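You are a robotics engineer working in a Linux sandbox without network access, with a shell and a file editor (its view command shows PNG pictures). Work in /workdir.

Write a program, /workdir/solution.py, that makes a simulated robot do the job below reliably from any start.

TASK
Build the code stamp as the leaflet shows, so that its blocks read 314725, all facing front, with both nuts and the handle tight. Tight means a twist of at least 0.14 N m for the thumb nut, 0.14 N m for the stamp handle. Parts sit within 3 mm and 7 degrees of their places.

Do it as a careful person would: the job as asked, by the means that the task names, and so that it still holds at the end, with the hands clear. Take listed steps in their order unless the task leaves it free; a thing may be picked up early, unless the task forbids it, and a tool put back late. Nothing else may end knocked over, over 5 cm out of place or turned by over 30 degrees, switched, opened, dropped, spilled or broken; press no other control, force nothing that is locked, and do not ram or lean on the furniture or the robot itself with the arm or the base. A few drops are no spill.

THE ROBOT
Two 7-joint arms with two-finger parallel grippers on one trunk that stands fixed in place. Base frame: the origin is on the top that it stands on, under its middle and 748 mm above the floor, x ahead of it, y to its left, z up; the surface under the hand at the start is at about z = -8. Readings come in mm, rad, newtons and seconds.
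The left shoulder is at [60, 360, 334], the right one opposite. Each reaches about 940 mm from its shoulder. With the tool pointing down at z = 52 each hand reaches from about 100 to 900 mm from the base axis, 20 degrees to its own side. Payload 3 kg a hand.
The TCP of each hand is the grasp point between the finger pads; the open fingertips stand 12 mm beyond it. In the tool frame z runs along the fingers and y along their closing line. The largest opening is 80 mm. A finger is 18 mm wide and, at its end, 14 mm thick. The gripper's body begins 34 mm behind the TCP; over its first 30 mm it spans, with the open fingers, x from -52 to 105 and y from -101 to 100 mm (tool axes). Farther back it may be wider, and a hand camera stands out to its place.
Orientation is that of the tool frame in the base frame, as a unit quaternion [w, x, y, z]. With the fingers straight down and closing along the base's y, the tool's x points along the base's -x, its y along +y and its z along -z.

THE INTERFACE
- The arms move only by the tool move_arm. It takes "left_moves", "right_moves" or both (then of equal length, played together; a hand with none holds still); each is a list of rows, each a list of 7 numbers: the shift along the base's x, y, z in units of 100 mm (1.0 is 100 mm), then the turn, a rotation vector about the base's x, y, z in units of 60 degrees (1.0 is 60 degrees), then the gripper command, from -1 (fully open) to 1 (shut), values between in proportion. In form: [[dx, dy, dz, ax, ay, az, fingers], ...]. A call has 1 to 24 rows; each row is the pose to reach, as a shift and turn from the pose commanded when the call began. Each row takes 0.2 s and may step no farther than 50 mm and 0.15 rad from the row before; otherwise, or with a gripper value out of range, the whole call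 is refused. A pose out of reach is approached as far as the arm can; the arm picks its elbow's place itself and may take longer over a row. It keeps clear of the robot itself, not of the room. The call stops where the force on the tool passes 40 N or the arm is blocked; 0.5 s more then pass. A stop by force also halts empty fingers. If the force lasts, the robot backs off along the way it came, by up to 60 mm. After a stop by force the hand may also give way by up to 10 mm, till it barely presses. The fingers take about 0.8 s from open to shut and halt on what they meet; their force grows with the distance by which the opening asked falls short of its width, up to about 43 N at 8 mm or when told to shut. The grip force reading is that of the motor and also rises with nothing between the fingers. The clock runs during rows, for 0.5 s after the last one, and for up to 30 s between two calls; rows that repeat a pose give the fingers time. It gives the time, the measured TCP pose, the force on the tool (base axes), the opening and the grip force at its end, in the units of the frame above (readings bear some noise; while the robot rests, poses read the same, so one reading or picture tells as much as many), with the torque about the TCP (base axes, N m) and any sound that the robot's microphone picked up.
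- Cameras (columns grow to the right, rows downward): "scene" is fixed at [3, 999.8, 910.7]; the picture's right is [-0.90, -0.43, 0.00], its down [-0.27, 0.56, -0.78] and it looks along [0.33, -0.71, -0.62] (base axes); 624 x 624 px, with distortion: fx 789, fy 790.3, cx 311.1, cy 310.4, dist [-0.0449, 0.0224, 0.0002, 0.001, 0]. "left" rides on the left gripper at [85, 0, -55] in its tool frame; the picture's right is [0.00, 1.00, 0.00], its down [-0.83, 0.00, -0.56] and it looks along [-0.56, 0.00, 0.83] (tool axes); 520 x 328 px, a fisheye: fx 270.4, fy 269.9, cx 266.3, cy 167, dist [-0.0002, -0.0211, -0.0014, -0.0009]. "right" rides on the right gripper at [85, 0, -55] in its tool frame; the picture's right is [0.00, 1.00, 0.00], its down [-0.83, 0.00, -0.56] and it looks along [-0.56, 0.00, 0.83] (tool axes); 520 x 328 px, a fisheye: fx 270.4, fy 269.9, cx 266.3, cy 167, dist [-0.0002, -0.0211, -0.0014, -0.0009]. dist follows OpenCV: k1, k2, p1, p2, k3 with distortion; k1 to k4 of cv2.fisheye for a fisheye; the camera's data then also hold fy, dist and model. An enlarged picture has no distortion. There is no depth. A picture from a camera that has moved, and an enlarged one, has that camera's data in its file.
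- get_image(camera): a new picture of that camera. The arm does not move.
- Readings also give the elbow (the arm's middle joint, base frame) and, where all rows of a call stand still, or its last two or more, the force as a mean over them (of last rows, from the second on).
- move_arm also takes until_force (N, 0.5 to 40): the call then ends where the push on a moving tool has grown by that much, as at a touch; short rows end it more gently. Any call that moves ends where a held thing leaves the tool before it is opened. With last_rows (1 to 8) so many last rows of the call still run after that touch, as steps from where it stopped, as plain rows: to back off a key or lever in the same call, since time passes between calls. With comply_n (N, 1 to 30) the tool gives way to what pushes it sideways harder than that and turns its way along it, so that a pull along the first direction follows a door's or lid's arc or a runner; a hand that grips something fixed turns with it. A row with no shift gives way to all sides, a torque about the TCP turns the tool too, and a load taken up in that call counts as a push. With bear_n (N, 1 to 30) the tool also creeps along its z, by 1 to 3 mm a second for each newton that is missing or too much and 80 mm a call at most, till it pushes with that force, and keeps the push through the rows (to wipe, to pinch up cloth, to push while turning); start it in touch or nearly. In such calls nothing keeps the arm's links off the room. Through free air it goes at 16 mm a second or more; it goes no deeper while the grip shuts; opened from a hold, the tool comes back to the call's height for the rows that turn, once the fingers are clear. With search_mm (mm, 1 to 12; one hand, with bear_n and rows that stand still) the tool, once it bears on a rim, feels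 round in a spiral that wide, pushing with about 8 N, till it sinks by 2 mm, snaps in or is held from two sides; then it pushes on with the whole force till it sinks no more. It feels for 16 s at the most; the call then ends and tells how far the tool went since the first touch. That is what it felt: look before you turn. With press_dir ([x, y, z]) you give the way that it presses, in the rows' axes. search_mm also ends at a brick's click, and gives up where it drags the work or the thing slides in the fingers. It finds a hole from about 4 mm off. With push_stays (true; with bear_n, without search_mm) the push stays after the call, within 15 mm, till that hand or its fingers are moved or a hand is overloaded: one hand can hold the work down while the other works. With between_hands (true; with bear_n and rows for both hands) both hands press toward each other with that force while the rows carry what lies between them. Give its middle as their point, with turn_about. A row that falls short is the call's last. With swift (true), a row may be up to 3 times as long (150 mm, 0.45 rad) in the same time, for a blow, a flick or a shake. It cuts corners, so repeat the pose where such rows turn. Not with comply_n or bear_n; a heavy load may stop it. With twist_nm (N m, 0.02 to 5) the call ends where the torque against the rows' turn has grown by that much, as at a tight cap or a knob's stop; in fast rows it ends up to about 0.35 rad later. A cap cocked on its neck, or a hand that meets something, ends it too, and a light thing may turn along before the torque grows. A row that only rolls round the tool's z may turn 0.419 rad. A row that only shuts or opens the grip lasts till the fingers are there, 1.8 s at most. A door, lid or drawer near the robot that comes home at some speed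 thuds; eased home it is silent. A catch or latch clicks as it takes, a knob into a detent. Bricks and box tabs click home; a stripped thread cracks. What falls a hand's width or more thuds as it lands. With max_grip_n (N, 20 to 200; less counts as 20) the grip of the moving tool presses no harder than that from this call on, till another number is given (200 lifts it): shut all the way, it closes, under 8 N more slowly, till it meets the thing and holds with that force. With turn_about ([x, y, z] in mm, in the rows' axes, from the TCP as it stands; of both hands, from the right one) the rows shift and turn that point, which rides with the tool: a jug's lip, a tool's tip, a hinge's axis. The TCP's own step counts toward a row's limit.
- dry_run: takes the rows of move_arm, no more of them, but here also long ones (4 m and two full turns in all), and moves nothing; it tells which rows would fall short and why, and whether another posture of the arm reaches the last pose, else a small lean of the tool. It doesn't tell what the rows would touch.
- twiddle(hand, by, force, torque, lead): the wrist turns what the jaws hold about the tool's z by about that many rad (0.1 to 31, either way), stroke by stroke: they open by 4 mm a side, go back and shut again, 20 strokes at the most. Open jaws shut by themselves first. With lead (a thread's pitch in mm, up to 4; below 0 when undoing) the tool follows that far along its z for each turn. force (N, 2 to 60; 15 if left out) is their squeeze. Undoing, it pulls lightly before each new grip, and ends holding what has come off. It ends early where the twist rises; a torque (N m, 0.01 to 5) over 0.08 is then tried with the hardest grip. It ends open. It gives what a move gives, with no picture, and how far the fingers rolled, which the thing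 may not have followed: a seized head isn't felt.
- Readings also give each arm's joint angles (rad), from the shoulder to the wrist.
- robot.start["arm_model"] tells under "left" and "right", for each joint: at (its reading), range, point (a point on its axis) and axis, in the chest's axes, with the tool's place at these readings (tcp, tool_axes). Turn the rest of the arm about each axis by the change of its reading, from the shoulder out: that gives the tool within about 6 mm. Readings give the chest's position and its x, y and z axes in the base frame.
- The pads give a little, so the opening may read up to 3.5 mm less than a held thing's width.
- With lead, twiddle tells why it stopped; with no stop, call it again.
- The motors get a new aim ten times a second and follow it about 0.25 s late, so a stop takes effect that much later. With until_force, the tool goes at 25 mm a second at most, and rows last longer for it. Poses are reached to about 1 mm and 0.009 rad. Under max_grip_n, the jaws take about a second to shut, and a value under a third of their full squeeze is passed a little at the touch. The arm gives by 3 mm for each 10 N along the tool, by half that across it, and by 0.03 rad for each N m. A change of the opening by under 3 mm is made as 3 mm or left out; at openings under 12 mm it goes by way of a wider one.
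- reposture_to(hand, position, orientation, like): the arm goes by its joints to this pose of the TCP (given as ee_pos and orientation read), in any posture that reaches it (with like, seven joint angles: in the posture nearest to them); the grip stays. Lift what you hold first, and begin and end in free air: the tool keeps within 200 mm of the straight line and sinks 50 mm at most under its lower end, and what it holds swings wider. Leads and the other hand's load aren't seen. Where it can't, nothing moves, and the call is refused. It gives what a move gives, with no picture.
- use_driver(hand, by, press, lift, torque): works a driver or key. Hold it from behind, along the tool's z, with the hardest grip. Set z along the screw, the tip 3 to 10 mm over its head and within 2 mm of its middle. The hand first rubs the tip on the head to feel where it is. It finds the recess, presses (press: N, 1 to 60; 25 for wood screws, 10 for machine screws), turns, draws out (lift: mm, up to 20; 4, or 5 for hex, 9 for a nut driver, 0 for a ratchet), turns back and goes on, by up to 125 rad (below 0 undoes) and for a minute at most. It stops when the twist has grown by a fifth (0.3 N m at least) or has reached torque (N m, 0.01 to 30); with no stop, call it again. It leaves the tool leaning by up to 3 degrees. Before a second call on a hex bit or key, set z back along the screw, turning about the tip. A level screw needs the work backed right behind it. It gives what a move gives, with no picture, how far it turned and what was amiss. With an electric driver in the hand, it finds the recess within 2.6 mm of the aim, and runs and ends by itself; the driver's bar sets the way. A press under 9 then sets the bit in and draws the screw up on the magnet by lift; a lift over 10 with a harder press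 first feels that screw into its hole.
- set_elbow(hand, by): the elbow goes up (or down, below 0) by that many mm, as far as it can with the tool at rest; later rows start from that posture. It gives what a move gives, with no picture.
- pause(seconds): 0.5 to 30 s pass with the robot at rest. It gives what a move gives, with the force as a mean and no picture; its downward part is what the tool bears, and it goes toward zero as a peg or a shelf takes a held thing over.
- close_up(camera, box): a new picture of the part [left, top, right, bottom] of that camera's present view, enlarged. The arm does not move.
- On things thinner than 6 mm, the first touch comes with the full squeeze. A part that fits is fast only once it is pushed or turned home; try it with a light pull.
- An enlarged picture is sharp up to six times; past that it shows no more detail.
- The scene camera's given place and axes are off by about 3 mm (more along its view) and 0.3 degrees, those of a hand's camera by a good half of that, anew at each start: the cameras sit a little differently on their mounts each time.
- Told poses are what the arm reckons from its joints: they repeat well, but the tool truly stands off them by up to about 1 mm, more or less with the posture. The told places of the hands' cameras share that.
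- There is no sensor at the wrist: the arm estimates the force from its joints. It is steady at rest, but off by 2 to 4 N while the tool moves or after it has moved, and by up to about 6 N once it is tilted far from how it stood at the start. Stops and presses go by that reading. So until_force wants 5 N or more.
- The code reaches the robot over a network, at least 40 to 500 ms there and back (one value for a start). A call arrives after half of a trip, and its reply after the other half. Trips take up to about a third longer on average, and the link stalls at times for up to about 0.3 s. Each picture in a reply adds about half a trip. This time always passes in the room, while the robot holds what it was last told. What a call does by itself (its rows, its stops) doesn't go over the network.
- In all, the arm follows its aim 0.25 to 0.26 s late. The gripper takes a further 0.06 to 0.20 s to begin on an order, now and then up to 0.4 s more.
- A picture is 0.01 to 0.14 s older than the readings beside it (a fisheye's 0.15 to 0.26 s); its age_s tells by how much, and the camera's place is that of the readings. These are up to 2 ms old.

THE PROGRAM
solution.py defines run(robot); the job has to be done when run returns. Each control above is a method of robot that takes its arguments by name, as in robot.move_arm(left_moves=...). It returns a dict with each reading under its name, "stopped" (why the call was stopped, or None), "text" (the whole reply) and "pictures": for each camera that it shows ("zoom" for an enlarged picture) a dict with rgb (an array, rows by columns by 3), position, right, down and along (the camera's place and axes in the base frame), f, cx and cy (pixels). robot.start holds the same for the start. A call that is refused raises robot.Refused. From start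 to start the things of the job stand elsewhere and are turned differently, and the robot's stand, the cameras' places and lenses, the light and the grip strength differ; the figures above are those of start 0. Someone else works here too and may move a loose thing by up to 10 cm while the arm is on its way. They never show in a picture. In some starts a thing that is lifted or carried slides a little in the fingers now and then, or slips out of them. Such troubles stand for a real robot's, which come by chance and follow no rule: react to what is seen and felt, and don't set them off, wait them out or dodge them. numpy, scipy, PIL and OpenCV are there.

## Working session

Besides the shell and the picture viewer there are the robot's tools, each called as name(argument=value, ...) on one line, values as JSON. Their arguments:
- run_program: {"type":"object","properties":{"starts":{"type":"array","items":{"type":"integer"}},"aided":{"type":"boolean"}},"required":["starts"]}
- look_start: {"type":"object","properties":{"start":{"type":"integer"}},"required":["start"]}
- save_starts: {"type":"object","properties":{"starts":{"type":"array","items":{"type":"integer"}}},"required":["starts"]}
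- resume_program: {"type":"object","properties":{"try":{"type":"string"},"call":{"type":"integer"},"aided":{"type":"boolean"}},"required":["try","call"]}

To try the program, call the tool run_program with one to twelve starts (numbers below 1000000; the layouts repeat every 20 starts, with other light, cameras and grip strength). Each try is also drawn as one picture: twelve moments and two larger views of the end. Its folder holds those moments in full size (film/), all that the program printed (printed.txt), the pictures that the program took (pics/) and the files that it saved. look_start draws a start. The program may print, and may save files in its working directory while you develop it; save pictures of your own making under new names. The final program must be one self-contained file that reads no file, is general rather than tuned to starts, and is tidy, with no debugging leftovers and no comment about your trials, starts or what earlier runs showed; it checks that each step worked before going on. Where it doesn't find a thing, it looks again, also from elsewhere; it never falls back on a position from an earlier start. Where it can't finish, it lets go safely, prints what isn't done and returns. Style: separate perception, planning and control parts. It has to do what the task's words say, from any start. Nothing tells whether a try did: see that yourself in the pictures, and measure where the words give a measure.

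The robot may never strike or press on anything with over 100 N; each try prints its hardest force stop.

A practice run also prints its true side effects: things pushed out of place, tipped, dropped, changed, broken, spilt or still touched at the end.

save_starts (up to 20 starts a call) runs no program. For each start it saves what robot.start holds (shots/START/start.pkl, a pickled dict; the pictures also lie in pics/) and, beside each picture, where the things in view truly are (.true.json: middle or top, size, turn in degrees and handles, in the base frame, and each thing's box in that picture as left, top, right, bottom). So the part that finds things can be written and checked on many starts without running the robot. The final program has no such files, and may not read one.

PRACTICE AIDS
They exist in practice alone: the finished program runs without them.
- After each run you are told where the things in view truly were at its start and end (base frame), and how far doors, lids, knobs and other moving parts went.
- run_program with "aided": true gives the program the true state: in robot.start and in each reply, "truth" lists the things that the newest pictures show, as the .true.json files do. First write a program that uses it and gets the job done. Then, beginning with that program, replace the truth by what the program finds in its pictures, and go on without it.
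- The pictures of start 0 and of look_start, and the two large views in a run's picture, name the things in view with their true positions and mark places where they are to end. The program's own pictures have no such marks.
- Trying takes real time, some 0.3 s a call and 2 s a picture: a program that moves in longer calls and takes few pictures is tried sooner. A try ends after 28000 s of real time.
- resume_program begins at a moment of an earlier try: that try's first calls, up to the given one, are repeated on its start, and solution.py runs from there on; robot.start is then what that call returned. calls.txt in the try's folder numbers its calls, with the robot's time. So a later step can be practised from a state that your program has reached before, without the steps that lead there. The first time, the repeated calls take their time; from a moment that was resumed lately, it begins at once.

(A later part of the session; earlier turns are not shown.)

```bash
cd /workdir && cat src/00_header.py src/10_geometry.py src/20_models.py
```

```text
"""Builds the code stamp: six number blocks, the back plate, two thumb nuts and the handle.

The hand cameras are calibrated on the stamp frame. Every part is then found by its colour,
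measured by fitting its model to edges, picked, measured again in the fingers, put in place
and checked. A part that has fallen over is stood up first.

Sections: geometry, models, perception, planning, control, the job. Lengths are in mm.
"""

from dataclasses import dataclass
from functools import cache, cached_property
from itertools import product

import cv2
import numpy as np
from scipy.spatial.transform import Rotation

CODE = "314725"


# ----------------------------------------------------------------------------
# Geometry
# ----------------------------------------------------------------------------

UP = np.array([0.0, 0.0, 1.0])


def unit(v):
    v = np.asarray(v, float)
    return v / np.maximum(np.linalg.norm(v, axis=-1, keepdims=True), 1e-12)


def turn(axis, degrees):
    """Rotation matrix about 'x', 'y' or 'z'."""
    return Rotation.from_euler(axis, degrees, degrees=True).as_matrix()


def from_rotvec(w):
    return Rotation.from_rotvec(w).as_matrix()


def to_rotvec(R):
    return Rotation.from_matrix(R).as_rotvec()


def angle_between(a, b):
    return np.degrees(np.arccos(np.clip(unit(a) @ unit(b), -1, 1)))


def swing(a, b):
    """The smallest rotation that takes direction a to direction b."""
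    axis = np.cross(a, b)
    if np.linalg.norm(axis) < 1e-9:
        axis = np.cross(a, [0.3, 0.8, 0.52])
    return from_rotvec(unit(axis) * np.radians(angle_between(a, b)))


def heading(v):
    return np.degrees(np.arctan2(v[1], v[0]))


def wrap(degrees):
    return (degrees + 180.0) % 360.0 - 180.0


class Pose:
    """A rigid transform: rotation R and position p (mm)."""

    def __init__(self, R=None, p=(0, 0, 0)):
        self.R = np.eye(3) if R is None else np.array(R, float)
        self.p = np.array(p, float)

    def __matmul__(self, other):
        return Pose(self.R @ other.R, self.R @ other.p + self.p)

    def __call__(self, points):
        return np.asarray(points, float) @ self.R.T + self.p

    def inverse(self):
        return Pose(self.R.T, -self.R.T @ self.p)

    def local(self, points):
        return (np.asarray(points, float) - self.p) @ self.R

    def shifted(self, by):
        return Pose(self.R, self.p + by)

    def raised(self, height):
        return self.shifted(UP * height)

    def at_height(self, z):
        return Pose(self.R, [self.p[0], self.p[1], z])

    def nudged(self, step):
        """Shifted by step[:3] and turned about its own origin by step[3:]."""
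        return Pose(from_rotvec(step[3:]) @ self.R, self.p + step[:3])

    def step_to(self, other):
        return np.r_[other.p - self.p, to_rotvec(other.R @ self.R.T)]

    def gap_to(self, other):
        """Distance (mm) and angle (degrees) to another pose."""
        step = self.step_to(other)
        return np.linalg.norm(step[:3]), np.degrees(np.linalg.norm(step[3:]))

    @property
    def yaw(self):
        return heading(self.R[:, 0])

    @property
    def tilt(self):
        return angle_between(self.R[:, 2], UP)


# Kinds of edges: against the background, within the part, and round a hole.
OUTLINE, CREASE, HOLE = 0, 1, 2


class Box:
    """A box with rounded edges, given by two opposite corners."""

    def __init__(self, low, high, bevel=0.0, spacing=1.5, counts=None):
        self.low, self.high, self.bevel = np.array(low, float), np.array(high, float), bevel
        self.spacing, self.counts = spacing, counts

    @cached_property
    def ridges(self):
        """Points on the edges of the unrounded core, with their faces' normals."""
        middle, half = (self.low + self.high) / 2, (self.high - self.low) / 2
        rows = []
        for k, s, t in product(range(3), (-1, 1), (-1, 1)):
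            along, first, second = np.eye(3)[k], s * np.eye(3)[k - 1], t * np.eye(3)[k - 2]
            count = self.counts[k] if self.counts else max(2, int(2 * half[k] / self.spacing))
            for x in np.linspace(-1, 1, count) * (half[k] - min(1.5, half[k] / 2)):
                point = middle + (half - self.bevel) * (first + second) + x * along
                rows.append([point, along, first, second])
        return np.array(rows).transpose(1, 0, 2)

    def edges(self, eye):
        points, along, first, second = self.ridges
        sight = eye - points
        faces = ((sight * first).sum(1) > self.bevel) * 1 + ((sight * second).sum(1) > self.bevel)
        normals = unit(np.cross(along, sight))
        normals *= np.sign((normals * (first + second)).sum(1) + 1e-9)[:, None]
        outward = np.where((faces == 1)[:, None], normals, unit(first + second))
        kinds = np.where(faces == 1, OUTLINE, CREASE)
        return points + self.bevel * outward, normals, kinds, faces > 0

    def distance(self, points):
        middle, half = (self.low + self.high) / 2, (self.high - self.low) / 2
        beyond = np.abs(points - middle) - half + self.bevel
        return (np.linalg.norm(np.maximum(beyond, 0), axis=-1)
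                + np.minimum(beyond.max(-1), 0) - self.bevel)

    @cached_property
    def hulls(self):
        return [np.array(list(product(*zip(self.low, self.high))))]

    def surface(self, spacing):
        """Points all over the faces."""
        lines = [np.linspace(a, b, int(np.ceil((b - a) / spacing)) + 1) for a, b in zip(self.low, self.high)]
        points = np.stack(np.meshgrid(*lines), -1).reshape(-1, 3)
        return points[((points == self.low) | (points == self.high)).any(1)]


class Lathe:
    """A turned solid about a line parallel to z; profile rows are (radius, z), rising."""

    def __init__(self, profile, centre=(0, 0), spacing=1.5):
        self.profile = np.array(profile, float)
        self.centre = np.array([*centre, 0.0])
        self.spacing = spacing

    @cached_property
    def skin(self):
        """Points along the closed profile, and outward normals there."""
        line = np.vstack([[0, self.profile[0, 1]], self.profile, [0, self.profile[-1, 1]]])
        points, normals = [], []
        for a, b in zip(line[:-1], line[1:]):
            length = np.linalg.norm(b - a)
            if length > 1e-6:
                for t in np.linspace(0, 1, max(2, int(length / self.spacing) + 1)):
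                    points.append(a + t * (b - a))
                    normals.append([(b - a)[1] / length, (a - b)[0] / length])
        return np.array(points), np.array(normals)

    def edges(self, eye):
        points, normals = self.skin
        count = max(16, int(2 * np.pi * points[:, 0].max() / self.spacing))
        around = np.linspace(0, 2 * np.pi, count + 1)
        radial = np.stack([np.cos(around), np.sin(around), 0 * around], -1)[:, None]
        grid = self.centre + radial * points[:, :1] + UP * points[:, 1:]
        facing = radial * normals[:, :1] + UP * normals[:, 1:]
        seen = ((eye - grid) * facing).sum(-1)
        found, outward = [], []
        for a, b in ((np.s_[:-1], np.s_[1:]), (np.s_[:-1, :-1], np.s_[:-1, 1:])):
            flips = seen[a] * seen[b] < 0
            t = (seen[a][flips] / (seen[a][flips] - seen[b][flips]))[:, None]
            found.append(grid[a][flips] * (1 - t) + grid[b][flips] * t)
            outward.append(unit(facing[a][flips] * (1 - t) + facing[b][flips] * t))
        found, outward = np.vstack(found), np.vstack(outward)
        return found, outward, np.full(len(found), OUTLINE), np.ones(len(found), bool)

    def distance(self, points):
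        """Distance to the surface, near enough for hiding and clearance tests."""
        radii, heights = self.profile.T
        z = points[..., 2]
        radius = np.linalg.norm((points - self.centre)[..., :2], axis=-1)
        side = radius - np.interp(z, heights, radii)
        ends = np.maximum(heights[0] - z, z - heights[-1])
        return (np.hypot(np.maximum(side, 0), np.maximum(ends, 0))
                + np.minimum(np.maximum(side, ends), 0))

    @cached_property
    def hulls(self):
        around = np.linspace(0, 2 * np.pi, 20, endpoint=False)
        ring = np.stack([np.cos(around), np.sin(around), 0 * around], -1)
        rings = [self.centre + ring * r + UP * z for r, z in self.profile]
        return [np.vstack(pair) for pair in zip(rings[:-1], rings[1:])]


class Rim:
    """A line drawn on a face that looks along +z (or -z), such as the lip of a hole."""

    def __init__(self, points, tangents, centre, kind, facing=1):
        self.points, self.tangents = np.array(points, float), np.array(tangents, float)
        self.centre, self.kind, self.facing = np.array(centre, float), kind, facing

    @classmethod
    def circle(cls, centre, radius, count, kind=HOLE, facing=1):
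        around = np.linspace(0, 2 * np.pi, count, endpoint=False)
        radial = np.stack([np.cos(around), np.sin(around), 0 * around], -1)
        return cls(centre + radius * radial, np.cross(UP, radial), centre, kind, facing)

    @classmethod
    def rectangle(cls, centre, width, depth, count=6):
        points, tangents = [], []
        half = np.array([width, depth, 0]) / 2
        for k, side, t in product((0, 1), (-1, 1), np.linspace(-0.75, 0.75, count)):
            points.append(centre + half * (side * np.eye(3)[k] + t * np.eye(3)[1 - k]))
            tangents.append(np.eye(3)[1 - k])
        return cls(points, tangents, centre, HOLE)

    def edges(self, eye):
        sight = unit(eye - self.points)
        normals = unit(np.cross(self.tangents, sight))
        normals *= np.sign((normals * (self.points - self.centre)).sum(1))[:, None]
        return self.points, normals, np.full(len(sight), self.kind), sight[:, 2] * self.facing > 0.2


class Shape:
    """The solids of a part and the rims on them, in the part's own frame."""

    MARCH = np.r_[1.0:10:1.0, 10:40:2.0, 40:100:4.0]

    def __init__(self, solids, rims=(), unseen=()):
        self.drawn = list(solids) + list(rims)
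        self.solids = list(solids) + list(unseen)
        self.hulls = [hull for solid in self.solids for hull in solid.hulls]
        self.corners = np.vstack(self.hulls)
        self.middle = (self.corners.min(0) + self.corners.max(0)) / 2
        self.radius = np.linalg.norm(self.corners - self.middle, axis=1).max()

    def distance(self, points):
        return np.min([solid.distance(points) for solid in self.solids], axis=0)

    def blocks(self, points, directions):
        """Whether rays from the points run into the shape."""
        steps = points[:, None] + directions[:, None] * self.MARCH[:, None]
        return self.distance(steps).min(1) < -0.15

    def edges(self, eye):
        """Edge points seen from the eye, their outward normals across the sight, and kinds."""
        points, normals, kinds, shown = map(np.concatenate, zip(*(d.edges(eye) for d in self.drawn)))
        points, normals, kinds = points[shown], normals[shown], kinds[shown]
        sight = unit(eye - points)
        backed = (kinds == OUTLINE) & self.blocks(points + 0.4 * normals, -sight)
        kinds = np.where(backed, CREASE, kinds)
        shown = ~self.blocks(points, sight)
        return points[shown], normals[shown], kinds[shown]


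# ----------------------------------------------------------------------------
# Models of the kit and of the gripper
# ----------------------------------------------------------------------------

# The frame's origin is the middle of its top face: x runs along the row, -y is the front.
BOARD_Z, TABLE_Z = -19.0, -31.0
POCKETS_X = (np.arange(6) - 2.5) * 20.0
POSTS_X = (-74.0, 74.0)
POST_TOP, PLATE_TOP, STUD_HEIGHT = 33.0, 23.0, 10.0
CLEAR_Z = 62.0

FRAME = Shape(
    [Box([-86, -18, -14], [86, 18, 0], 0.3, counts=(44, 10, 3))]
    + [Lathe([(2.8, 0), (2.8, 21), (3, 21.2), (3, 32.2), (2.2, POST_TOP)], (x, 0), 2.5) for x in POSTS_X],
    [Rim.rectangle(np.array([x, 0, 0]), 15.0, 18.9) for x in POCKETS_X],
    unseen=[Box([min(68 * s, 95 * s), -27, BOARD_Z], [max(68 * s, 95 * s), 27, -4]) for s in (-1, 1)])

BLOCK = Shape(
    [Box([-8.5, -12, 0.9], [8.5, 12, 16], 0.6), Box([-7.1, -9.1, -13], [7.1, 9.1, 3], 0.5)],
    unseen=[Box([-5.5, -7.5, -16], [5.5, 7.5, -13])])

# The print on the blocks' tops, one character to the mm, with the bar at the front.
DIGITS = dict(zip("314725", np.float32([[[mark == "#" for mark in word] for word in line.split()] for line in """\
............  ............  ............  ............  ............  ............
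...#####....  ......###...  ....#####...  ..########..  ....#####...  ..########..
..#######...  .....####...  ....#####...  ..########..  ...#######..  ..########..
..########..  ...######...  ...######...  ..########..  ..########..  ..########..
.####.####..  ...######...  ...######...  ......####..  ..####.####.  ..####......
.####..###..  ...#.####...  ...######...  ......####..  ..###..####.  ..###.......
......####..  .....####...  ...##.###...  ......###...  ..###..####.  ..#######...
.....#####..  .....####...  ..###.###...  .....####...  ..###..####.  ..########..
.....####...  .....####...  ..###.###...  .....####...  .......###..  ..########..
.....#####..  .....####...  ..###.###...  ....####....  ......####..  ..###..####.
......####..  .....####...  ..##..###...  ....####....  .....####...  .......####.
.......###..  .....####...  .###..###...  ....####....  ....####....  .......####.
.####..###..  .....####...  .#########..  ...####.....  ....####....  ..###..####.
.####..###..  .....####...  .#########..  ...####.....  ...####.....  ..###..####.
.####.####..  .....####...  .#########..  ...####.....  ...###......  ..###..###..
..########..  .....####...  ......####..  ...####.....  ..#########.  ..########..
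..#######...  .....####...  ......###...  ...####.....  ..#########.  ..########..
...#####....  .....####...  ......###...  ...####.....  ..#########.  ...######...
............  ............  ............  ............  ............  ............
.##########.  .##########.  .##########.  .##########.  .##########.  .##########.
.##########.  .##########.  .##########.  .##########.  .##########.  .##########.
............  ............  ............  ............  ............  ............
""".splitlines()]).swapaxes(0, 1)))

PLATE = Shape(
    [Box([-86, -14, -8], [86, 14, 0], 0.4, counts=(44, 10, 3)),
     Lathe([(4, 0), (4, STUD_HEIGHT - 0.8), (3.2, STUD_HEIGHT)], spacing=2.0)],
    [Rim.circle(np.array([x, 0, 0]), 3.9, 14, CREASE) for x in POSTS_X])

NUT = Shape(
    [Lathe([(12.8, -7.5), (12.8, 7.5)], spacing=1.0)],
    [Rim.circle(np.array([0, 0, 7.5 * s]), 3.3, 20, HOLE, s) for s in (-1, 1)])

HANDLE = Shape([Lathe([(13, 0), (13, 13), (12.5, 13.01), (9.6, 24), (10.6, 33.5), (18, 46), (18, 61),
                       (16.3, 64), (9.2, 70), (1, 71.5)])])

# The kit's board with its ribs, rests and peg; and keep-out space beyond its back and its left end.
BENCH = Shape(
    [Box([-390, -120, TABLE_Z], [390, 180, BOARD_Z])]
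    + [Box([x - 11, y - 14, BOARD_Z], [x + 11, y + 14, BOARD_Z + 6])
       for x in (-150, -200, -250, -300) for y in (-50, 20)]
    + [Box([x - 5, 29, BOARD_Z], [x + 5, 71, BOARD_Z + 10]) for x in (180, 280)]
    + [Box([291, -46, BOARD_Z], [299, -38, BOARD_Z + 9])]
    + [Box([-280, 195 + 14 * k, TABLE_Z], [280, 700, 10 + 40 * k]) for k in range(7)]
    + [Box([-700, 380, TABLE_Z], [700, 700, 700]), Box([-700, -80, TABLE_Z], [-400, 700, 90])])


@dataclass(eq=False)
class Kind:
    """What parts of one kind have in common; all in the part's own frame."""

    shape: Shape
    rests: list     # directions that can point up when it lies on the board, upright first
    spins: list     # turns about z that leave it as it was
    sides: list     # ways to close the fingers on it: (angle about z, width)
    holds: list     # (height of the spot between the pads, how far that lies beyond the TCP)
    entry: float    # how far above its place it meets the pocket, post or stud
    topple: float   # let go at this tilt, it still settles upright
    pitch: float = 0.0


ALL_ROUND = list(range(0, 360, 15))
BLOCKS = Kind(BLOCK, [UP, [1, 0, 0], [0, 1, 0], -UP], [0], [(90, 24), (270, 24), (0, 17), (180, 17)],
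              [(8.5, 6), (9, 9), (12, 9)], entry=17, topple=4)
PLATES = Kind(PLATE, [UP], [0, 180], [(90, 28), (270, 28)], [(-4, 6), (-4, 10)], entry=18, topple=0)
NUTS = Kind(NUT, [UP, [0, 1, 0]], ALL_ROUND, [(angle, 26) for angle in ALL_ROUND],
            [(0, 6.5), (0, 3)], entry=10, topple=35, pitch=1.0)
HANDLES = Kind(HANDLE, [UP, [0, 0.994, 0.108]], ALL_ROUND, [(angle, 36) for angle in ALL_ROUND],
               [(53.5, 3), (53.5, 7)], entry=10, topple=0, pitch=1.25)


# The tool frame with the fingers straight down and the camera towards the robot.
DOWN = np.diag([-1.0, 1.0, -1.0])
FINGER_TIP = 12.0


def mirrored(low, high):
    """The box between two corners and its mirror image in y."""
    return [Box(low, high), Box([low[0], -high[1], low[2]], [high[0], -low[1], high[2]])]


def pads(gap):
    return mirrored([-9, gap / 2, -6], [9, gap / 2 + 9.5, FINGER_TIP])


def fingers(gap):
    return (mirrored([-9, gap / 2, -6], [9, gap / 2 + 14, FINGER_TIP])
            + mirrored([-10, gap / 2 + 6, -16], [10, gap / 2 + 20, -6])
            + mirrored([-11, gap / 2 + 10, -34], [11, gap / 2 + 26, -16]))


HAND_BODY = [Box([-20, -102, -60], [20, 102, -34]), Box([-29, -102, -103], [29, 102, -60]),
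             Box([-52, -22, -85], [-28, 22, -42]), Box([72, -15, -78], [107, 15, -40]),
             Box([-46, -92, -150], [46, 92, -103]), Box([-60, -60, -260], [60, 60, -150])]
HAND_POINTS = np.vstack([box.surface(9.0) for box in HAND_BODY])


@cache
def finger_points(gap):
    return np.vstack([box.surface(4.0) for box in fingers(gap)])


UPPER_ARM, FOREARM = 327.0, 393.0
LOWER_BALL = np.array([turn("z", yaw) @ turn("y", tilt) @ -UP
                       for tilt in range(0, 91, 18) for yaw in np.linspace(0, 360, 1 + tilt // 5)])
```

```bash
cd /workdir && cat src/30_perception.py
```

```text
# ----------------------------------------------------------------------------
# Perception
# ----------------------------------------------------------------------------

# The quality of a fit (0 to 1) that needs no second thought, and the least that is believed.
CONVINCING, PLAUSIBLE = 0.62, 0.42


def camera_pose(data):
    u, _, v = np.linalg.svd(np.stack([data["right"], data["down"], data["along"]], 1))
    return Pose(u @ v, data["position"])


def disc(radius):
    return cv2.getStructuringElement(cv2.MORPH_ELLIPSE, (2 * int(radius) + 1,) * 2)


def window(image, corner, size, outside=0.0):
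    """The part of an image that begins at a corner, which may lie outside it."""
    shift = np.float32([[1, 0, -corner[0]], [0, 1, -corner[1]]])
    return cv2.warpAffine(image, shift, tuple(map(int, size)), borderValue=outside)


def sample(image, pixels):
    """Bilinear samples of an image at an array of (column, row) places."""
    grid = pixels.reshape(len(pixels), -1, 2).astype(np.float32)
    values = cv2.remap(image, grid, None, cv2.INTER_LINEAR, borderMode=cv2.BORDER_REPLICATE)
    return values.reshape(pixels.shape[:-1] + image.shape[2:])


class Picture:
    """An enlarged picture (a plain pinhole view) with the poses of its camera and hand."""

    def __init__(self, data, camera, tool, gap, white):
        self.rgb, self.f, self.centre = data["rgb"], data["f"], np.array([data["cx"], data["cy"]])
        self.camera, self.tool, self.gap, self.white = camera, tool, gap, white
        self.size = np.array(self.rgb.shape[1::-1])
        self.masks = {}

    def project(self, points):
        local = self.camera.local(points)
        return self.f * local[..., :2] / np.maximum(local[..., 2:], 1.0) + self.centre

    def rays(self, pixels):
        flat = (np.asarray(pixels, float) - self.centre) / self.f
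        return unit(np.concatenate([flat, np.ones_like(flat[..., :1])], -1) @ self.camera.R.T)

    def on_level(self, pixels, z):
        rays = self.rays(pixels)
        return self.camera.p + rays * ((z - self.camera.p[2]) / rays[..., 2:])

    def scale_at(self, point):
        """Pixels per mm near a point."""
        return self.f / max(self.camera.local(point)[2], 1.0)

    def contains(self, pixels, margin=0):
        return np.all((pixels >= margin) & (pixels <= self.size - 1 - margin), axis=-1)

    @cached_property
    def colour(self):
        """The smoothed picture with the camera's colour cast taken out."""
        return cv2.GaussianBlur(self.rgb.astype(np.float32) / np.float32(self.white), (0, 0), 0.9)

    @cached_property
    def grey(self):
        return self.colour.mean(-1)

    @cached_property
    def hsv(self):
        return cv2.cvtColor(cv2.GaussianBlur(self.colour, (0, 0), 0.8), cv2.COLOR_RGB2HSV)

    def painted(self, paint):
        if paint not in self.masks:
            self.masks[paint] = np.float32(paint(self))
        return self.masks[paint]

    @cached_property
    def gripper(self):
        return self.tool, Shape(fingers(self.gap + 2.5))

    def flatten(self, image, plane, half_width, half_depth, scale):
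        """The image as it lies on the plane z = 0 of a pose, with +y up; and where it is seen."""
        x = (np.arange(round(2 * half_width * scale)) + 0.5) / scale - half_width
        y = half_depth - (np.arange(round(2 * half_depth * scale)) + 0.5) / scale
        pixels = self.project(plane(np.stack([*np.meshgrid(x, y), np.zeros((len(y), len(x)))], -1)))
        blur = 0.4 * self.scale_at(plane.p) / scale
        if blur > 0.7:
            image = cv2.GaussianBlur(image, (0, 0), blur)
        return sample(image, pixels), self.contains(pixels)

    def silhouette(self, solid, pose, shrink):
        """A solid's outline, filled, in a picture that is smaller by `shrink`; and its corner."""
        hulls = [np.clip((self.project(pose(hull)) + 0.5) / shrink - 0.5, -200, 720) for hull in solid.hulls]
        corner = np.floor(np.vstack(hulls).min(0))
        mask = np.zeros(np.int32(np.vstack(hulls).max(0) - corner + 2)[::-1], np.uint8)
        for hull in hulls:
            cv2.fillConvexPoly(mask, cv2.convexHull(np.int32((hull - corner) * 16)), 1, shift=4)
        return np.float32(mask), corner


def ramp(values, low, high):
    return np.clip((values - low) / (high - low), 0, 1)


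def hue_paint(hue, spread, vivid):
    """A test for pixels near a hue (degrees) and at least so saturated; from 0 to 1."""
    def paint(picture):
        hues, saturation, _ = cv2.split(picture.hsv)
        return (ramp(np.abs(wrap(hues - hue)), 1.3 * spread, 0.7 * spread)
                * ramp(saturation, vivid - 0.08, vivid + 0.08))
    return paint


def against_board(picture):
    """The brightness of each pixel over that of the board around it."""
    small = cv2.resize(picture.grey, None, fx=0.125, fy=0.125, interpolation=cv2.INTER_AREA)
    around = cv2.medianBlur(np.uint8(np.clip(small, 1, 255)), 31)
    return picture.grey / cv2.resize(np.float32(around), picture.grey.shape[::-1])


def black_paint(picture):
    return ramp(against_board(picture), 0.7, 0.5) * ramp(picture.hsv[..., 1], 0.4, 0.25)


def find_edges(picture, shape, pose, paint, reach, hiders):
    """Searches across each edge of the model; gives the model's points, the directions of
    search, the pixels found, how clear each find is (0 to 1), and how many there would be
    with nothing in the way."""
    points, normals, kinds = shape.edges(pose.local(picture.camera.p))
    world = pose(points)
    pixels = picture.project(world)
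    keep = picture.contains(pixels, 4)
    for place, hider in [picture.gripper, *hiders]:
        if np.linalg.norm(place(hider.middle) - pose(shape.middle)) > hider.radius + shape.radius + 70:
            continue
        local = place.local(world + 0.8 * normals @ pose.R.T)
        sight = unit(place.local(picture.camera.p) - local)
        keep &= ~hider.blocks(local - sight, sight)
    points, normals, kinds, world, pixels = (a[keep] for a in (points, normals, kinds, world, pixels))
    if not len(points):
        return points, pixels, pixels, np.zeros(0), len(keep)

    across = unit(picture.project(world + 0.1 * normals @ pose.R.T) - pixels)
    along = across[:, ::-1] * [1, -1]
    scale = picture.scale_at(pose.p)
    radius = max(2.0, reach * scale)
    offsets = np.arange(-np.ceil(radius) - 4, np.ceil(radius) + 4.1, 0.5)
    grid = (pixels[:, None, None] + across[:, None, None] * offsets[:, None, None]
            + along[:, None, None] * np.arange(-2, 3)[:, None])
    colours = sample(picture.colour, grid).mean(2)
    change = (colours[:, 8:-4] - colours[:, 4:-8]) / np.sqrt(colours[:, 6:-6].mean(-1, keepdims=True).mean(1, keepdims=True) + 10)
    score = np.linalg.norm(change, axis=-1)
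    score[kinds == HOLE] *= change[kinds == HOLE].mean(-1) > 0
    if paint is not None:
        painted = sample(picture.painted(paint), grid).mean(2)
        inside = cv2.dilate(painted, np.ones((1, int(2 * scale) + 1), np.uint8), anchor=(int(2 * scale), 0))
        leaves = ramp(inside[:, :-12] - painted[:, 12:], 0, 0.5)
        score[kinds == OUTLINE] *= leaves[kinds == OUTLINE]
    offsets = offsets[7:-7]
    before, peak, after = score[:, :-2], score[:, 1:-1], score[:, 2:]
    peak = peak * (peak >= np.maximum(before, after))
    best = np.arange(len(points)), (peak * np.exp(-0.5 * (offsets / radius) ** 2)).argmax(1)
    before, peak, after = before[best], peak[best], after[best]
    shift = 0.25 * (before - after) / np.minimum(before - 2 * peak + after, -1e-6)
    found = pixels + across * (offsets[best[1]] + np.clip(shift, -0.25, 0.25))[:, None]
    clear = ramp(peak, 0.2, 1.0)
    return points, across, found, clear * np.where(kinds == CREASE, 0.5, 1.0), len(keep)


def stiffness(shift, degrees, axes=np.eye(3)):
    """How firmly a pose is known, from its likely shifts and turns about the given axes."""
    spread = np.r_[np.broadcast_to(shift, 3), np.radians(np.broadcast_to(degrees, 3))]
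    both = np.kron(np.eye(2), axes)
    return both @ np.diag(spread ** -2.0) @ both.T


def fit(shape, guess, pictures, prior, reach, paint=None, hiders=(), calibrate=False):
    """Fits a model to the edges in pictures, starting within `reach` mm of the truth.

    Gives the pose, the share of the model's edges that were found, and the correction to
    the camera's mount (none unless calibrate is set).
    """
    pose, mount = guess, Pose()
    cameras = [picture.camera for picture in pictures]
    priors = np.zeros((12, 12))
    priors[:6, :6] = prior
    priors[6:, 6:] = stiffness(2.0, 0.25) if calibrate else stiffness(1e-3, 1e-4)
    support = 0.0
    for span in [*np.geomspace(reach, 0.5, 7), 0.5]:
        slopes, misses, weights, tolerances, total = [], [], [], [], 0
        for picture in pictures:
            points, across, found, clear, count = find_edges(picture, shape, pose, paint, span, hiders)
            total += count
            world = pose(points)
            local = picture.camera.local(world)
            scale = picture.scale_at(pose.p)
            pull = np.c_[across, -(across * local[:, :2]).sum(1) / local[:, 2]] * picture.f / local[:, 2:]
            pull_world = pull @ picture.camera.R.T
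            slopes.append(np.c_[pull_world, np.cross(world - pose.p, pull_world), -pull, -np.cross(local, pull)])
            misses.append(((picture.project(world) - found) * across).sum(1))
            weights.append(clear * 0.25 / (0.3 + 0.06 * scale) ** 2)
            tolerances.append(np.full(len(points), max(0.5 * span * scale, 1.0)))
        slopes, misses, weights, tolerances = map(np.concatenate, (slopes, misses, weights, tolerances))
        if len(misses) < 12:
            return guess, 0.0, Pose()
        offset = np.r_[guess.step_to(pose), Pose().step_to(mount)]
        step = np.zeros(12)
        for _ in range(6):
            trust = weights / (1 + ((misses + slopes @ step) / tolerances) ** 2) ** 2
            step = -np.linalg.solve(slopes.T @ (slopes * trust[:, None]) + priors,
                                    slopes.T @ (trust * misses) + priors @ offset)
        pose = pose.nudged(step[:6])
        hits = (weights > 0) & (np.abs(misses + slopes @ step) < 1.3 * tolerances)
        support = float(hits.sum() / max(len(hits), 0.4 * total))
        if calibrate:
            mount = mount @ Pose().nudged(step[6:])
            for picture, camera in zip(pictures, cameras):
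                picture.camera = camera @ mount
    return pose, support, mount


def best_match(image, template, angles):
    """The best place (row, column) and angle of a turned template in an image, and its score."""
    side = int(np.hypot(*template.shape)) | 1
    best = (-1.0, None, None)
    for angle in angles:
        warp = cv2.getRotationMatrix2D((np.array(template.shape[::-1]) - 1) / 2, angle, 1)
        warp[:, 2] += (side - np.array(template.shape[::-1])) / 2
        turned = cv2.warpAffine(template, warp, (side, side), borderMode=cv2.BORDER_REPLICATE)
        mask = cv2.warpAffine(np.ones_like(template), warp, (side, side))
        padded = cv2.copyMakeBorder(image, *[side // 2] * 4, cv2.BORDER_REFLECT)
        scores = cv2.matchTemplate(padded, turned, cv2.TM_CCOEFF_NORMED, mask=np.float32(mask > 0.9))
        scores[~(np.abs(scores) <= 1)] = 0
        place = np.unravel_index(scores.argmax(), scores.shape)
        best = max(best, (scores[place], place, angle), key=lambda match: match[0])
    return best


def find_frame(picture, centre):
    """Looks for the row of six dark pockets round a place; gives the frame's pose or None."""
    half = 260
    image, seen = picture.flatten(np.log(picture.grey + 5), Pose(p=centre), half, half, 0.5)
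    image[~seen] = np.median(image)
    image += np.random.default_rng(0).normal(0, 0.02, image.shape).astype(np.float32)
    template = np.ones((32, 150), np.float32)
    for x in POCKETS_X:
        template[7:25, int(68 + x):int(82 + x)] = 0
    template = cv2.resize(template, None, fx=0.5, fy=0.5, interpolation=cv2.INTER_AREA)
    score, (row, column), yaw = best_match(image, template, range(-180, 0, 3))
    if score < 0.45:
        return None
    middle = picture.project(centre + [2 * column + 1 - half, half - 2 * row - 1, 0])
    fits = [fit(FRAME, Pose(turn("z", yaw), picture.on_level(middle, centre[2] + dz)), [picture],
                stiffness(10, (0.3, 0.3, 3)), 4.0) for dz in (-12, 0, 12)]
    pose, support, _ = max(fits, key=lambda result: result[1])
    return pose if support > 0.5 else None


def board_white(picture, frame):
    """The colour cast of a picture, from the bare grey board behind the frame."""
    patch, seen = picture.flatten(picture.rgb, frame @ Pose(p=[0, 60, BOARD_Z]), 90, 50, 0.5)
    colour = np.median(patch[seen], axis=0)
    return colour / colour.mean()


@dataclass(eq=False)
class Part:
    """One loose part: what it looks like, where it belongs in the frame, and where it is."""

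    name: str
    kind: Kind
    paint: object
    place: Pose = None
    digit: str = None
    pose: Pose = None

    @property
    def shape(self):
        return self.kind.shape

    @property
    def middle(self):
        return self.pose(self.shape.middle)


def kit_parts():
    """The parts in the leaflet's order, and the two spare blocks."""
    paints = {"3": hue_paint(43, 12, 0.4), "1": hue_paint(-1, 11, 0.35), "4": hue_paint(124, 40, 0.2),
              "7": hue_paint(270, 28, 0.2), "2": hue_paint(18, 10, 0.45), "5": hue_paint(218, 28, 0.28)}
    brass = hue_paint(38, 14, 0.35)
    wanted = [Part(f"block {digit}", BLOCKS, paints[digit], Pose(p=[x, 0, -0.9]), digit)
              for digit, x in zip(CODE, POCKETS_X)]
    wanted.append(Part("back plate", PLATES, black_paint, Pose(p=[0, 0, PLATE_TOP])))
    wanted += [Part(f"{side} thumb nut", NUTS, brass, Pose(p=[x, 0, PLATE_TOP + 7.5]))
               for side, x in zip(("left", "right"), POSTS_X)]
    wanted.append(Part("handle", HANDLES, hue_paint(32, 20, 0.28), Pose(p=[0, 0, PLATE_TOP])))
    return wanted, [Part("block 6", BLOCKS, hue_paint(335, 18, 0.2)), Part("block 0", BLOCKS, None)]


class Cover:
    """Rates outlines of a part in a picture: +1 for each mm2 of its paint, -1 for each without."""

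    UNSEEN = -0.25

    def __init__(self, picture, part, near, hiders):
        self.picture, self.shape = picture, part.shape
        self.shrink = max(1, int(picture.scale_at(near) / 1.4))
        self.scale = picture.scale_at(near) / self.shrink
        paint = cv2.resize(picture.painted(part.paint), None, fx=1 / self.shrink, fy=1 / self.shrink,
                           interpolation=cv2.INTER_AREA)
        self.seen = np.ones_like(paint)
        for pose, shape in [picture.gripper, *hiders]:
            for solid in shape.solids:
                if picture.camera.local(pose(solid.hulls[0]))[:, 2].min() > 10:
                    mask, corner = picture.silhouette(solid, pose, self.shrink)
                    behind = window(mask, -corner, paint.shape[::-1]) > 0
                    same_paint = paint[behind].sum() > 0.6 * behind.sum()
                    self.seen[behind & (same_paint | (paint < 0.5))] = 0
        self.paint = cv2.morphologyEx(paint * self.seen, cv2.MORPH_CLOSE, disc(2.5 * self.scale))
        self.seen = np.maximum(self.seen, self.paint)
        self.worth = 2 * self.paint - self.seen + self.UNSEEN * (1 - self.seen)

    def gains(self, pose, reach):
        """The outline's worth at all shifts of up to `reach` mm."""
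        mask, corner = self.picture.silhouette(self.shape, pose, self.shrink)
        pad = int(reach * self.scale)
        around = window(self.worth, corner - pad, np.array(mask.shape[::-1]) + 2 * pad, self.UNSEEN)
        return cv2.matchTemplate(around, mask, cv2.TM_CCORR) / self.scale ** 2

    def gain(self, pose):
        return self.gains(pose, 0).item()

    def share(self, pose):
        """How much of the outline, as far as it is in sight, is painted."""
        mask, corner = self.picture.silhouette(self.shape, pose, self.shrink)
        paint, seen = ((window(image, corner, mask.shape[::-1]) * mask).sum() for image in (self.paint, self.seen))
        return float(paint / max(seen, 0.4 * mask.sum(), 1))

    def best_ray(self, pose, reach):
        """The ray on which the part's middle covers most, if it keeps its orientation."""
        gains = self.gains(pose, reach)
        shift = np.array(np.unravel_index(gains.argmax(), gains.shape)[::-1]) - len(gains) // 2
        return self.picture.rays(self.picture.project(pose(self.shape.middle)) + shift * self.shrink)

    def blobs(self, level):
        """Places on a level where patches of the part's paint lie."""
        patches = cv2.morphologyEx(np.uint8(self.paint > 0.6), cv2.MORPH_OPEN, disc(4 * self.scale))
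        _, _, stats, centres = cv2.connectedComponentsWithStats(patches)
        areas = stats[1:, cv2.CC_STAT_AREA] / self.scale ** 2
        sized = (areas > 6 * self.shape.radius) & (areas < 300 * self.shape.radius)
        return self.picture.on_level((centres[1:][sized] + 0.5) * self.shrink, level)


def resting_orientations(kind):
    """For each face that a part can rest on, its orientations all round."""
    step = int(np.degrees(5.5 / kind.shape.radius))
    return [[turn("z", yaw) @ swing(unit(up), UP) for yaw in range(0, 1 if kind.pitch and k == 0 else 360, step)]
            for k, up in enumerate(kind.rests)]


def resting_height(shape, R):
    """How high the middle of a shape is when its lowest point touches a level top."""
    return -((shape.corners - shape.middle) @ R[2]).min()


def outline_guesses(covers, orientations, near, reach, level):
    """A pose for each orientation that best covers the paint in all pictures; the best first."""
    shape, guesses = covers[0].shape, []
    for R in orientations:
        pose = Pose(R, near - R @ shape.middle)
        normal = 1e-3 * np.outer(UP, UP)
        target = normal @ UP * (level + resting_height(shape, R))
        for cover in covers:
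            ray = cover.best_ray(pose, reach)
            across = np.eye(3) - np.outer(ray, ray)
            normal, target = normal + across, target + across @ cover.picture.camera.p
        guesses.append(pose.shifted(np.linalg.solve(normal, target) - near))
    return sorted(guesses, key=lambda guess: -sum(cover.gain(guess) for cover in covers))


def distinct(shape, poses, count):
    """The first few poses that don't fill nearly the same space."""
    kept = []
    for pose in poses:
        if len(kept) < count and all(shape.distance(other.local(pose(shape.corners))).max() > 2.5 for other in kept):
            kept.append(pose)
    return kept


def best_fit(part, covers, guesses, prior, hiders, reach=2.5):
    """The best of the fits from several guesses, and its quality (0 to 1)."""
    pictures = [cover.picture for cover in covers]
    fits = [fit(part.shape, guess, pictures, prior, reach, part.paint, hiders)[:2] for guess in guesses]
    rated = [(pose, support * min(cover.share(pose) for cover in covers)) for pose, support in fits]
    return max(rated, key=lambda result: result[1])


def tidied(kind, pose):
    """A round part's pose with its x axis level, and a nut's with its z axis up."""
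    if not kind.pitch:
        return pose
    axis = pose.R[:, 2] * (-1 if kind is NUTS and pose.R[2, 2] < 0 else 1)
    return Pose(turn("z", heading(axis) + 90) @ turn("x", angle_between(axis, UP)), pose.p)


def spot(part, picture, frame, hiders):
    """All poses, with their quality, in which a part may be lying in a wide picture."""
    level = frame([0, 0, BOARD_Z])[2]
    if part.paint is None:
        return spot_by_print(picture, level, hiders)
    cover = Cover(picture, part, picture.on_level(picture.size / 2, level), hiders)
    found = []
    for near in cover.blobs(level + 14):
        if np.any(np.abs(frame.local(near)[:2]) > [410, 205]):
            continue
        guesses = [outline_guesses([cover], orientations, near, 0.6 * part.shape.radius,
                                   level + 10 * (part.kind is PLATES))[0]
                   for orientations in resting_orientations(part.kind)]
        guesses = [guess for guess in guesses if cover.share(guess) > 0.6]
        if guesses:
            found.append(best_fit(part, [cover], guesses, stiffness((4, 4, 1), (2, 2, 10)), hiders))
    return [(tidied(part.kind, pose), quality) for pose, quality in found]


def spot_by_print(picture, level, hiders):
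    """The white block, which has no colour to go by: the black 0 on its top."""
    centre, half = picture.on_level(picture.size / 2, level + 32), 160
    image, seen = picture.flatten(np.log(picture.grey + 5), Pose(p=centre), half, half, 1)
    image[~seen | (picture.flatten(picture.hsv[..., 1], Pose(p=centre), half, half, 1)[0] > 0.25)] = np.median(image)
    image += np.random.default_rng(0).normal(0, 0.05, image.shape).astype(np.float32)
    template = cv2.GaussianBlur(np.pad(1 - DIGITS["0"], ((1, 1), (2, 2)), constant_values=1), (0, 0), 0.6)
    score, (row, column), yaw = best_match(image, template, range(0, 360, 12))
    return [(Pose(turn("z", yaw), centre + [column + 0.5 - half, half - row - 0.5, -16]), score - 0.25)]


def measure(part, pictures, near, level, hiders):
    """The pose of a part in close pictures from several sides, however it lies; and its quality."""
    covers = [Cover(picture, part, near, hiders) for picture in pictures]
    guesses = [outline_guesses(covers, orientations, near, 22, level)[0]
               for orientations in resting_orientations(part.kind)]
    pose, quality = best_fit(part, covers, guesses, stiffness(3, 8), hiders)
    if quality < CONVINCING:
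        rng = np.random.default_rng(0)
        guesses, near = [pose, *guesses], pose(part.shape.middle)
        for spread in (0.5, 0.25, 0.12, 0.05):
            tried = [from_rotvec(rng.normal(0, spread, 3) * (k > 0)) @ guess.R
                     for guess in distinct(part.shape, guesses, 5) for k in range(40)]
            guesses = outline_guesses(covers, tried, near, 12, level)
            near = guesses[0](part.shape.middle)
        other = best_fit(part, covers, distinct(part.shape, guesses, 4), stiffness(3, 10), hiders)
        if other[1] > quality + 0.04:
            pose, quality = other
    pose = tidied(part.kind, pose)
    if pose.tilt < 2.5:
        levelled = Pose(swing(pose.R[:, 2], UP) @ pose.R, pose.p)
        pose = fit(part.shape, levelled, pictures, stiffness(2, (0.02, 0.02, 3)), 1.0, part.paint, hiders)[0]
    return tidied(part.kind, pose), quality


def measure_held(part, picture, held, hiders):
    """The part's pose in the tool's frame, after it may have slid between the pads."""
    tool = picture.tool
    before = tool @ held
    cover = Cover(picture, part, before(part.shape.middle), ())
    slid = [(tool @ Pose(turn("y", pitch), [x, 0, 3]) @ Pose(p=[0, 0, -3]) @ held).raised(-drop)
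            for pitch in np.linspace(-1, 1, 9) * np.degrees(8 / part.shape.radius)
            for x in (-2.5, 0, 2.5) for drop in (0, 2, 4, 6, 8, 10)]
    slid.sort(key=lambda pose: -cover.gain(pose))
    straight = [before.raised(-drop) for drop in (0, 3, 6)]
    pose, quality = best_fit(part, [cover], straight, stiffness((0.5, 0.3, 3), (0.4, 0.5, 0.4), tool.R), hiders, 2)
    loose = best_fit(part, [cover], distinct(part.shape, slid, 3), stiffness((2, 0.5, 3), (1, 4, 1), tool.R), hiders, 2)
    if loose[1] > quality + 0.08:
        pose, quality = loose
    return tool.inverse() @ pose, quality


def read_block(picture, pose):
    """The digit on top of a block, whether the pose has its front right, and how sure that is."""
    top, _ = picture.flatten(picture.colour, pose @ Pose(p=[0, 0, 16]), 7.5, 11.5, 4)
    ground = np.median(np.vstack([top[:, :4], top[:, -4:]]).reshape(-1, 3), axis=0)
    ink = np.float32(np.linalg.norm(top / top.sum(-1, keepdims=True).clip(1) - ground / ground.sum(), axis=-1))
    scores = {(digit, forward): cv2.matchTemplate(
        ink, cv2.resize(glyph if forward else glyph[::-1, ::-1], None, fx=4, fy=4), cv2.TM_CCOEFF_NORMED).max()
        for digit, glyph in DIGITS.items() for forward in (True, False)}
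    best = max(scores, key=scores.get)
    return *best, scores[best]
```

```bash
cd /workdir && cat src/40_planning.py src/50_control.py
```

```text
# ----------------------------------------------------------------------------
# Planning
# ----------------------------------------------------------------------------

def tool_axes(yaw, lean=0.0):
    """Fingers down, camera looking along `yaw`; a positive lean lifts the camera's side."""
    return turn("z", yaw) @ turn("y", lean) @ DOWN


def split_axes(R):
    """A tool orientation as its yaw and its lean (a rotation vector in the yawed axes)."""
    lean = swing(-UP, R[:, 2]) if R[2, 2] > -1 + 1e-10 else np.eye(3)
    yawed = lean.T @ R @ DOWN
    return heading(yawed[:, 0]), yawed.T @ to_rotvec(lean)


def wrist_turn(arm, pose):
    """How far (degrees) a pose puts the last joint from the middle of its range."""
    azimuth = heading(pose([0, 0, -207]) - arm.shoulder)
    return wrap(split_axes(pose.R)[0] - azimuth + (45 if arm.side == "left" else -45))


def sweep(arm, start, end):
    """Waypoints from one pose to another: round the shoulder, and within the wrist's range."""
    ends = []
    for pose in (start, end):
        reach = pose.p - arm.shoulder
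        yaw, lean = split_axes(pose.R)
        easy = heading(pose([0, 0, -207]) - arm.shoulder) + (-45 if arm.side == "left" else 45)
        ends.append([np.hypot(*reach[:2]), heading(reach), pose.p[2], easy + wrap(yaw - easy), *lean])
    ends = np.array(ends)
    count = 1 + int(max(start.gap_to(end)[0] / 70, start.gap_to(end)[1] / 30, np.ptp(ends[:, 3]) / 30))
    waypoints = []
    for radius, azimuth, z, yaw, *lean in np.linspace(*ends, count + 1)[1:]:
        place = arm.shoulder + turn("z", azimuth) @ [radius, 0, 0]
        waypoints.append(Pose(turn("z", yaw) @ from_rotvec(lean) @ DOWN, [place[0], place[1], z]))
    return waypoints


def paced(waypoints, step):
    """Rows along the waypoints, at most `step` mm apart, that start and end gently."""
    moves = [a.step_to(b) for a, b in zip(waypoints[:-1], waypoints[1:])]
    lengths = [max(np.linalg.norm(m[:3]) / step, np.linalg.norm(m[3:]) / 0.135, 1e-6) for m in moves]
    marks = np.r_[0, np.cumsum(lengths)]
    speeds = np.r_[0.3, 0.7, np.ones(max(0, int(np.ceil(marks[-1] - 2)))), 0.7, 0.3]
    rows = []
    for done in np.cumsum(speeds) / speeds.sum() * marks[-1]:
        k = min(np.searchsorted(marks, done, "right") - 1, len(moves) - 1)
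        rows.append(waypoints[k].nudged(moves[k] * (done - marks[k]) / lengths[k]))
    return rows


def arm_points(arm, tool):
    """Points on the wrist and the lower forearm for a pose of the tool, with the elbow up."""
    flange = wrist = tool([0, 0, -207])
    for _ in range(3):
        span = np.clip(np.linalg.norm(wrist - arm.shoulder), 100, UPPER_ARM + FOREARM - 1)
        along = unit(wrist - arm.shoulder)
        foot = (span ** 2 + UPPER_ARM ** 2 - FOREARM ** 2) / (2 * span)
        elbow = arm.shoulder + foot * along + np.sqrt(UPPER_ARM ** 2 - foot ** 2) * unit(UP - along[2] * along)
        forearm = unit(elbow - wrist)
        axis = unit(np.cross(forearm, tool.R[:, 2]))
        wrist = flange + 88 * np.cross(tool.R[:, 2], axis)
    centres = [wrist + side * axis + up * forearm for side, up in
               ((-10, 0), (30, 0), (75, 0), (65, 60), (45, 120), (10, 180), (0, 240))]
    return (np.array([*centres, (wrist + flange) / 2])[:, None] + 60 * LOWER_BALL).reshape(-1, 3)


class Terrain:
    """A height map of the bench, the parts on it and the robot's own stands."""

    HALF = 700

    def __init__(self, frame, things, columns):
        self.frame, self.grown = frame, {}
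        hulls = [frame.local(pose(hull)) for pose, shape in things for hull in shape.hulls]
        self.heights = np.full((2 * self.HALF, 2 * self.HALF), TABLE_Z, np.float32)
        for hull in sorted(hulls, key=lambda hull: hull[:, 2].max()):
            outline = cv2.convexHull(np.int32(np.round(hull[:, :2]) + self.HALF))
            cv2.fillConvexPoly(self.heights, outline, float(hull[:, 2].max()))
        for place, radius in columns:
            cv2.circle(self.heights, np.int32(frame.local(place)[:2] + self.HALF), radius, 700.0, -1)

    def room(self, points, margin):
        """How far points are above all that lies within `margin` mm of them."""
        if margin not in self.grown:
            self.grown[margin] = cv2.dilate(self.heights, disc(margin))
        local = self.frame.local(points)
        cells = np.clip(np.round(local[:, :2]).astype(int) + self.HALF, 0, 2 * self.HALF - 1)
        return (local[:, 2] - self.grown[margin][cells[:, 1], cells[:, 0]]).min()

    def slack(self, arm, tool, opening, margin):
        """How far the robot could sink from a pose before it comes too close to something."""
        return min(self.room(tool(finger_points(opening)), margin) - 1.0,
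                   self.room(tool(HAND_POINTS), margin + 3) - 3.0,
                   self.room(arm_points(arm, tool), 12) - 5.0)


def clear_of(frame, tool, load=()):
    """The pose, raised if need be so that hand and load pass over anything loose on the board."""
    lowest = frame.local(tool(np.vstack([HAND_POINTS, finger_points(80), *load])))[:, 2].min()
    return tool.raised(max(0.0, CLEAR_Z - lowest))


def route(arm, terrain, start, end, load=()):
    """Waypoints up from one pose, over the bench and down to another; None if there is no way."""
    path = [clear_of(terrain.frame, pose, load) for pose in (start, end)]
    path = [clear_of(terrain.frame, pose, load) for pose in [path[0], *sweep(arm, *path)]]
    for k, pose in enumerate(path):
        slack = min([terrain.slack(arm, pose, 80, 3)] + [terrain.room(pose(points), 6) - 10 for points in load])
        if slack < -150:
            return None
        path[k] = pose.raised(max(0.0, -slack))
    return [*path, end]


def viewpoint(arm, target, yaw, distance, slant, lean=0.0):
    """The tool's pose for a look at a target along `yaw`, `slant` degrees off the vertical."""
    R = tool_axes(yaw, lean)
    eye = target + turn("z", yaw) @ turn("y", -slant) @ (UP * distance)
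    return Pose(R, eye - R @ arm.mount.p)


@dataclass
class Grip:
    """A way to hold a part: the tool's pose in the part's frame."""

    tool: Pose
    width: float
    slant: float    # degrees between the tool and the part's axis
    rank: int       # 0 for the firmest hold


def grips(kind, slants):
    for (angle, width), slant, (rank, (height, depth)) in product(kind.sides, slants, enumerate(kind.holds)):
        R = tool_axes(angle - 90, slant)
        yield Grip(Pose(R, UP * height - depth * R[:, 2]), width, slant, rank)


# ----------------------------------------------------------------------------
# Control
# ----------------------------------------------------------------------------

class Setback(Exception):
    """A step didn't work out; it may be tried again."""


class Link:
    """The robot and its newest readings."""

    def __init__(self, robot):
        self.robot, self.reading = robot, robot.start

    def call(self, control, **arguments):
        try:
            reply = getattr(self.robot, control)(**arguments)
        except self.robot.Refused as refusal:
            raise Setback(f"{control} was refused: {refusal}") from refusal
        if "left_ee_pos" in reply:
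            self.reading = reply
        return reply


class Arm:
    """One arm with its gripper and camera. Keeps track of the pose last commanded."""

    def __init__(self, link, side):
        self.link, self.side = link, side
        start = link.robot.start
        self.shoulder = np.array(start["chest position"]) + start["arm_model"][side]["point"][0]
        self.lens = start["pictures"][side]
        self.mount = self.pose.inverse() @ camera_pose(self.lens)
        self.correction, self.white = Pose(), np.ones(3)
        self.aim, self.aim_checks = self.pose, 3
        self.opening = 80.0

    def read(self, name):
        return np.array(self.link.reading[f"{self.side}_{name}"], float)

    @property
    def pose(self):
        w, x, y, z = self.read("orientation")
        return Pose(Rotation.from_quat([x, y, z, w]).as_matrix(), self.read("ee_pos"))

    @property
    def gap(self):
        return float(self.read("finger_gap"))

    @property
    def force(self):
        return self.read("ft_force")

    def rows(self, poses):
        steps = [self.aim.step_to(pose) / np.repeat([100, np.pi / 3], 3) for pose in poses]
        return {f"{self.side}_moves": [[*map(float, step), 1 - self.opening / 40] for step in steps]}

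    def lose_aim(self):
        self.aim, self.aim_checks = self.pose, 0

    def follow(self, poses, **options):
        """Goes through the poses, one row each; gives the reason for a stop, or None."""
        for first in range(0, len(poses), 20):
            batch = poses[first:first + 20]
            stopped = self.link.call("move_arm", **self.rows(batch), **options)["stopped"]
            distance, angle = batch[-1].gap_to(self.pose)
            if stopped or "bear_n" in options or distance > 8 or angle > 3:
                self.lose_aim()
                return stopped or (None if "bear_n" in options else "fell short")
            self.aim = batch[-1]
            if not options:
                self.aim_checks += 1
                self.aim = self.aim.nudged(self.aim.step_to(self.pose) / min(self.aim_checks, 6))
        return None

    def move(self, *waypoints, step=40.0):
        """Moves through free air."""
        stopped = self.follow(paced([self.aim, *waypoints], step))
        if stopped:
            raise Setback(f"the {self.side} arm was stopped: {stopped}")

    def reaches(self, waypoints):
        reply = self.link.call("dry_run", **self.rows(waypoints))
        return "fall short" not in reply["text"]

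    def set_opening(self, opening):
        self.opening = float(np.clip(opening, 0, 80))
        self.link.call("move_arm", **self.rows([self.aim]))

    def look(self, points):
        """An enlarged picture of the given points, taken at rest."""
        self.link.call("pause", seconds=0.5)
        local = (self.pose @ self.mount).local(points)
        radial = np.linalg.norm(local[:, :2], axis=1, keepdims=True)
        pixels = self.lens["f"] * np.arctan2(radial, local[:, 2:]) * local[:, :2] / np.maximum(radial, 1e-6)
        pixels += [self.lens["cx"], self.lens["cy"]]
        size = np.array(self.lens["rgb"].shape[1::-1])
        low = np.clip(pixels.min(0), 0, size - 80)
        high = np.clip(pixels.max(0), low + 30, size)
        data = self.link.call("close_up", camera=self.side, box=[*map(int, low), *map(int, high)])
        data = data["pictures"]["zoom"]
        return Picture(data, camera_pose(data) @ self.correction, self.pose, self.gap, self.white)
```

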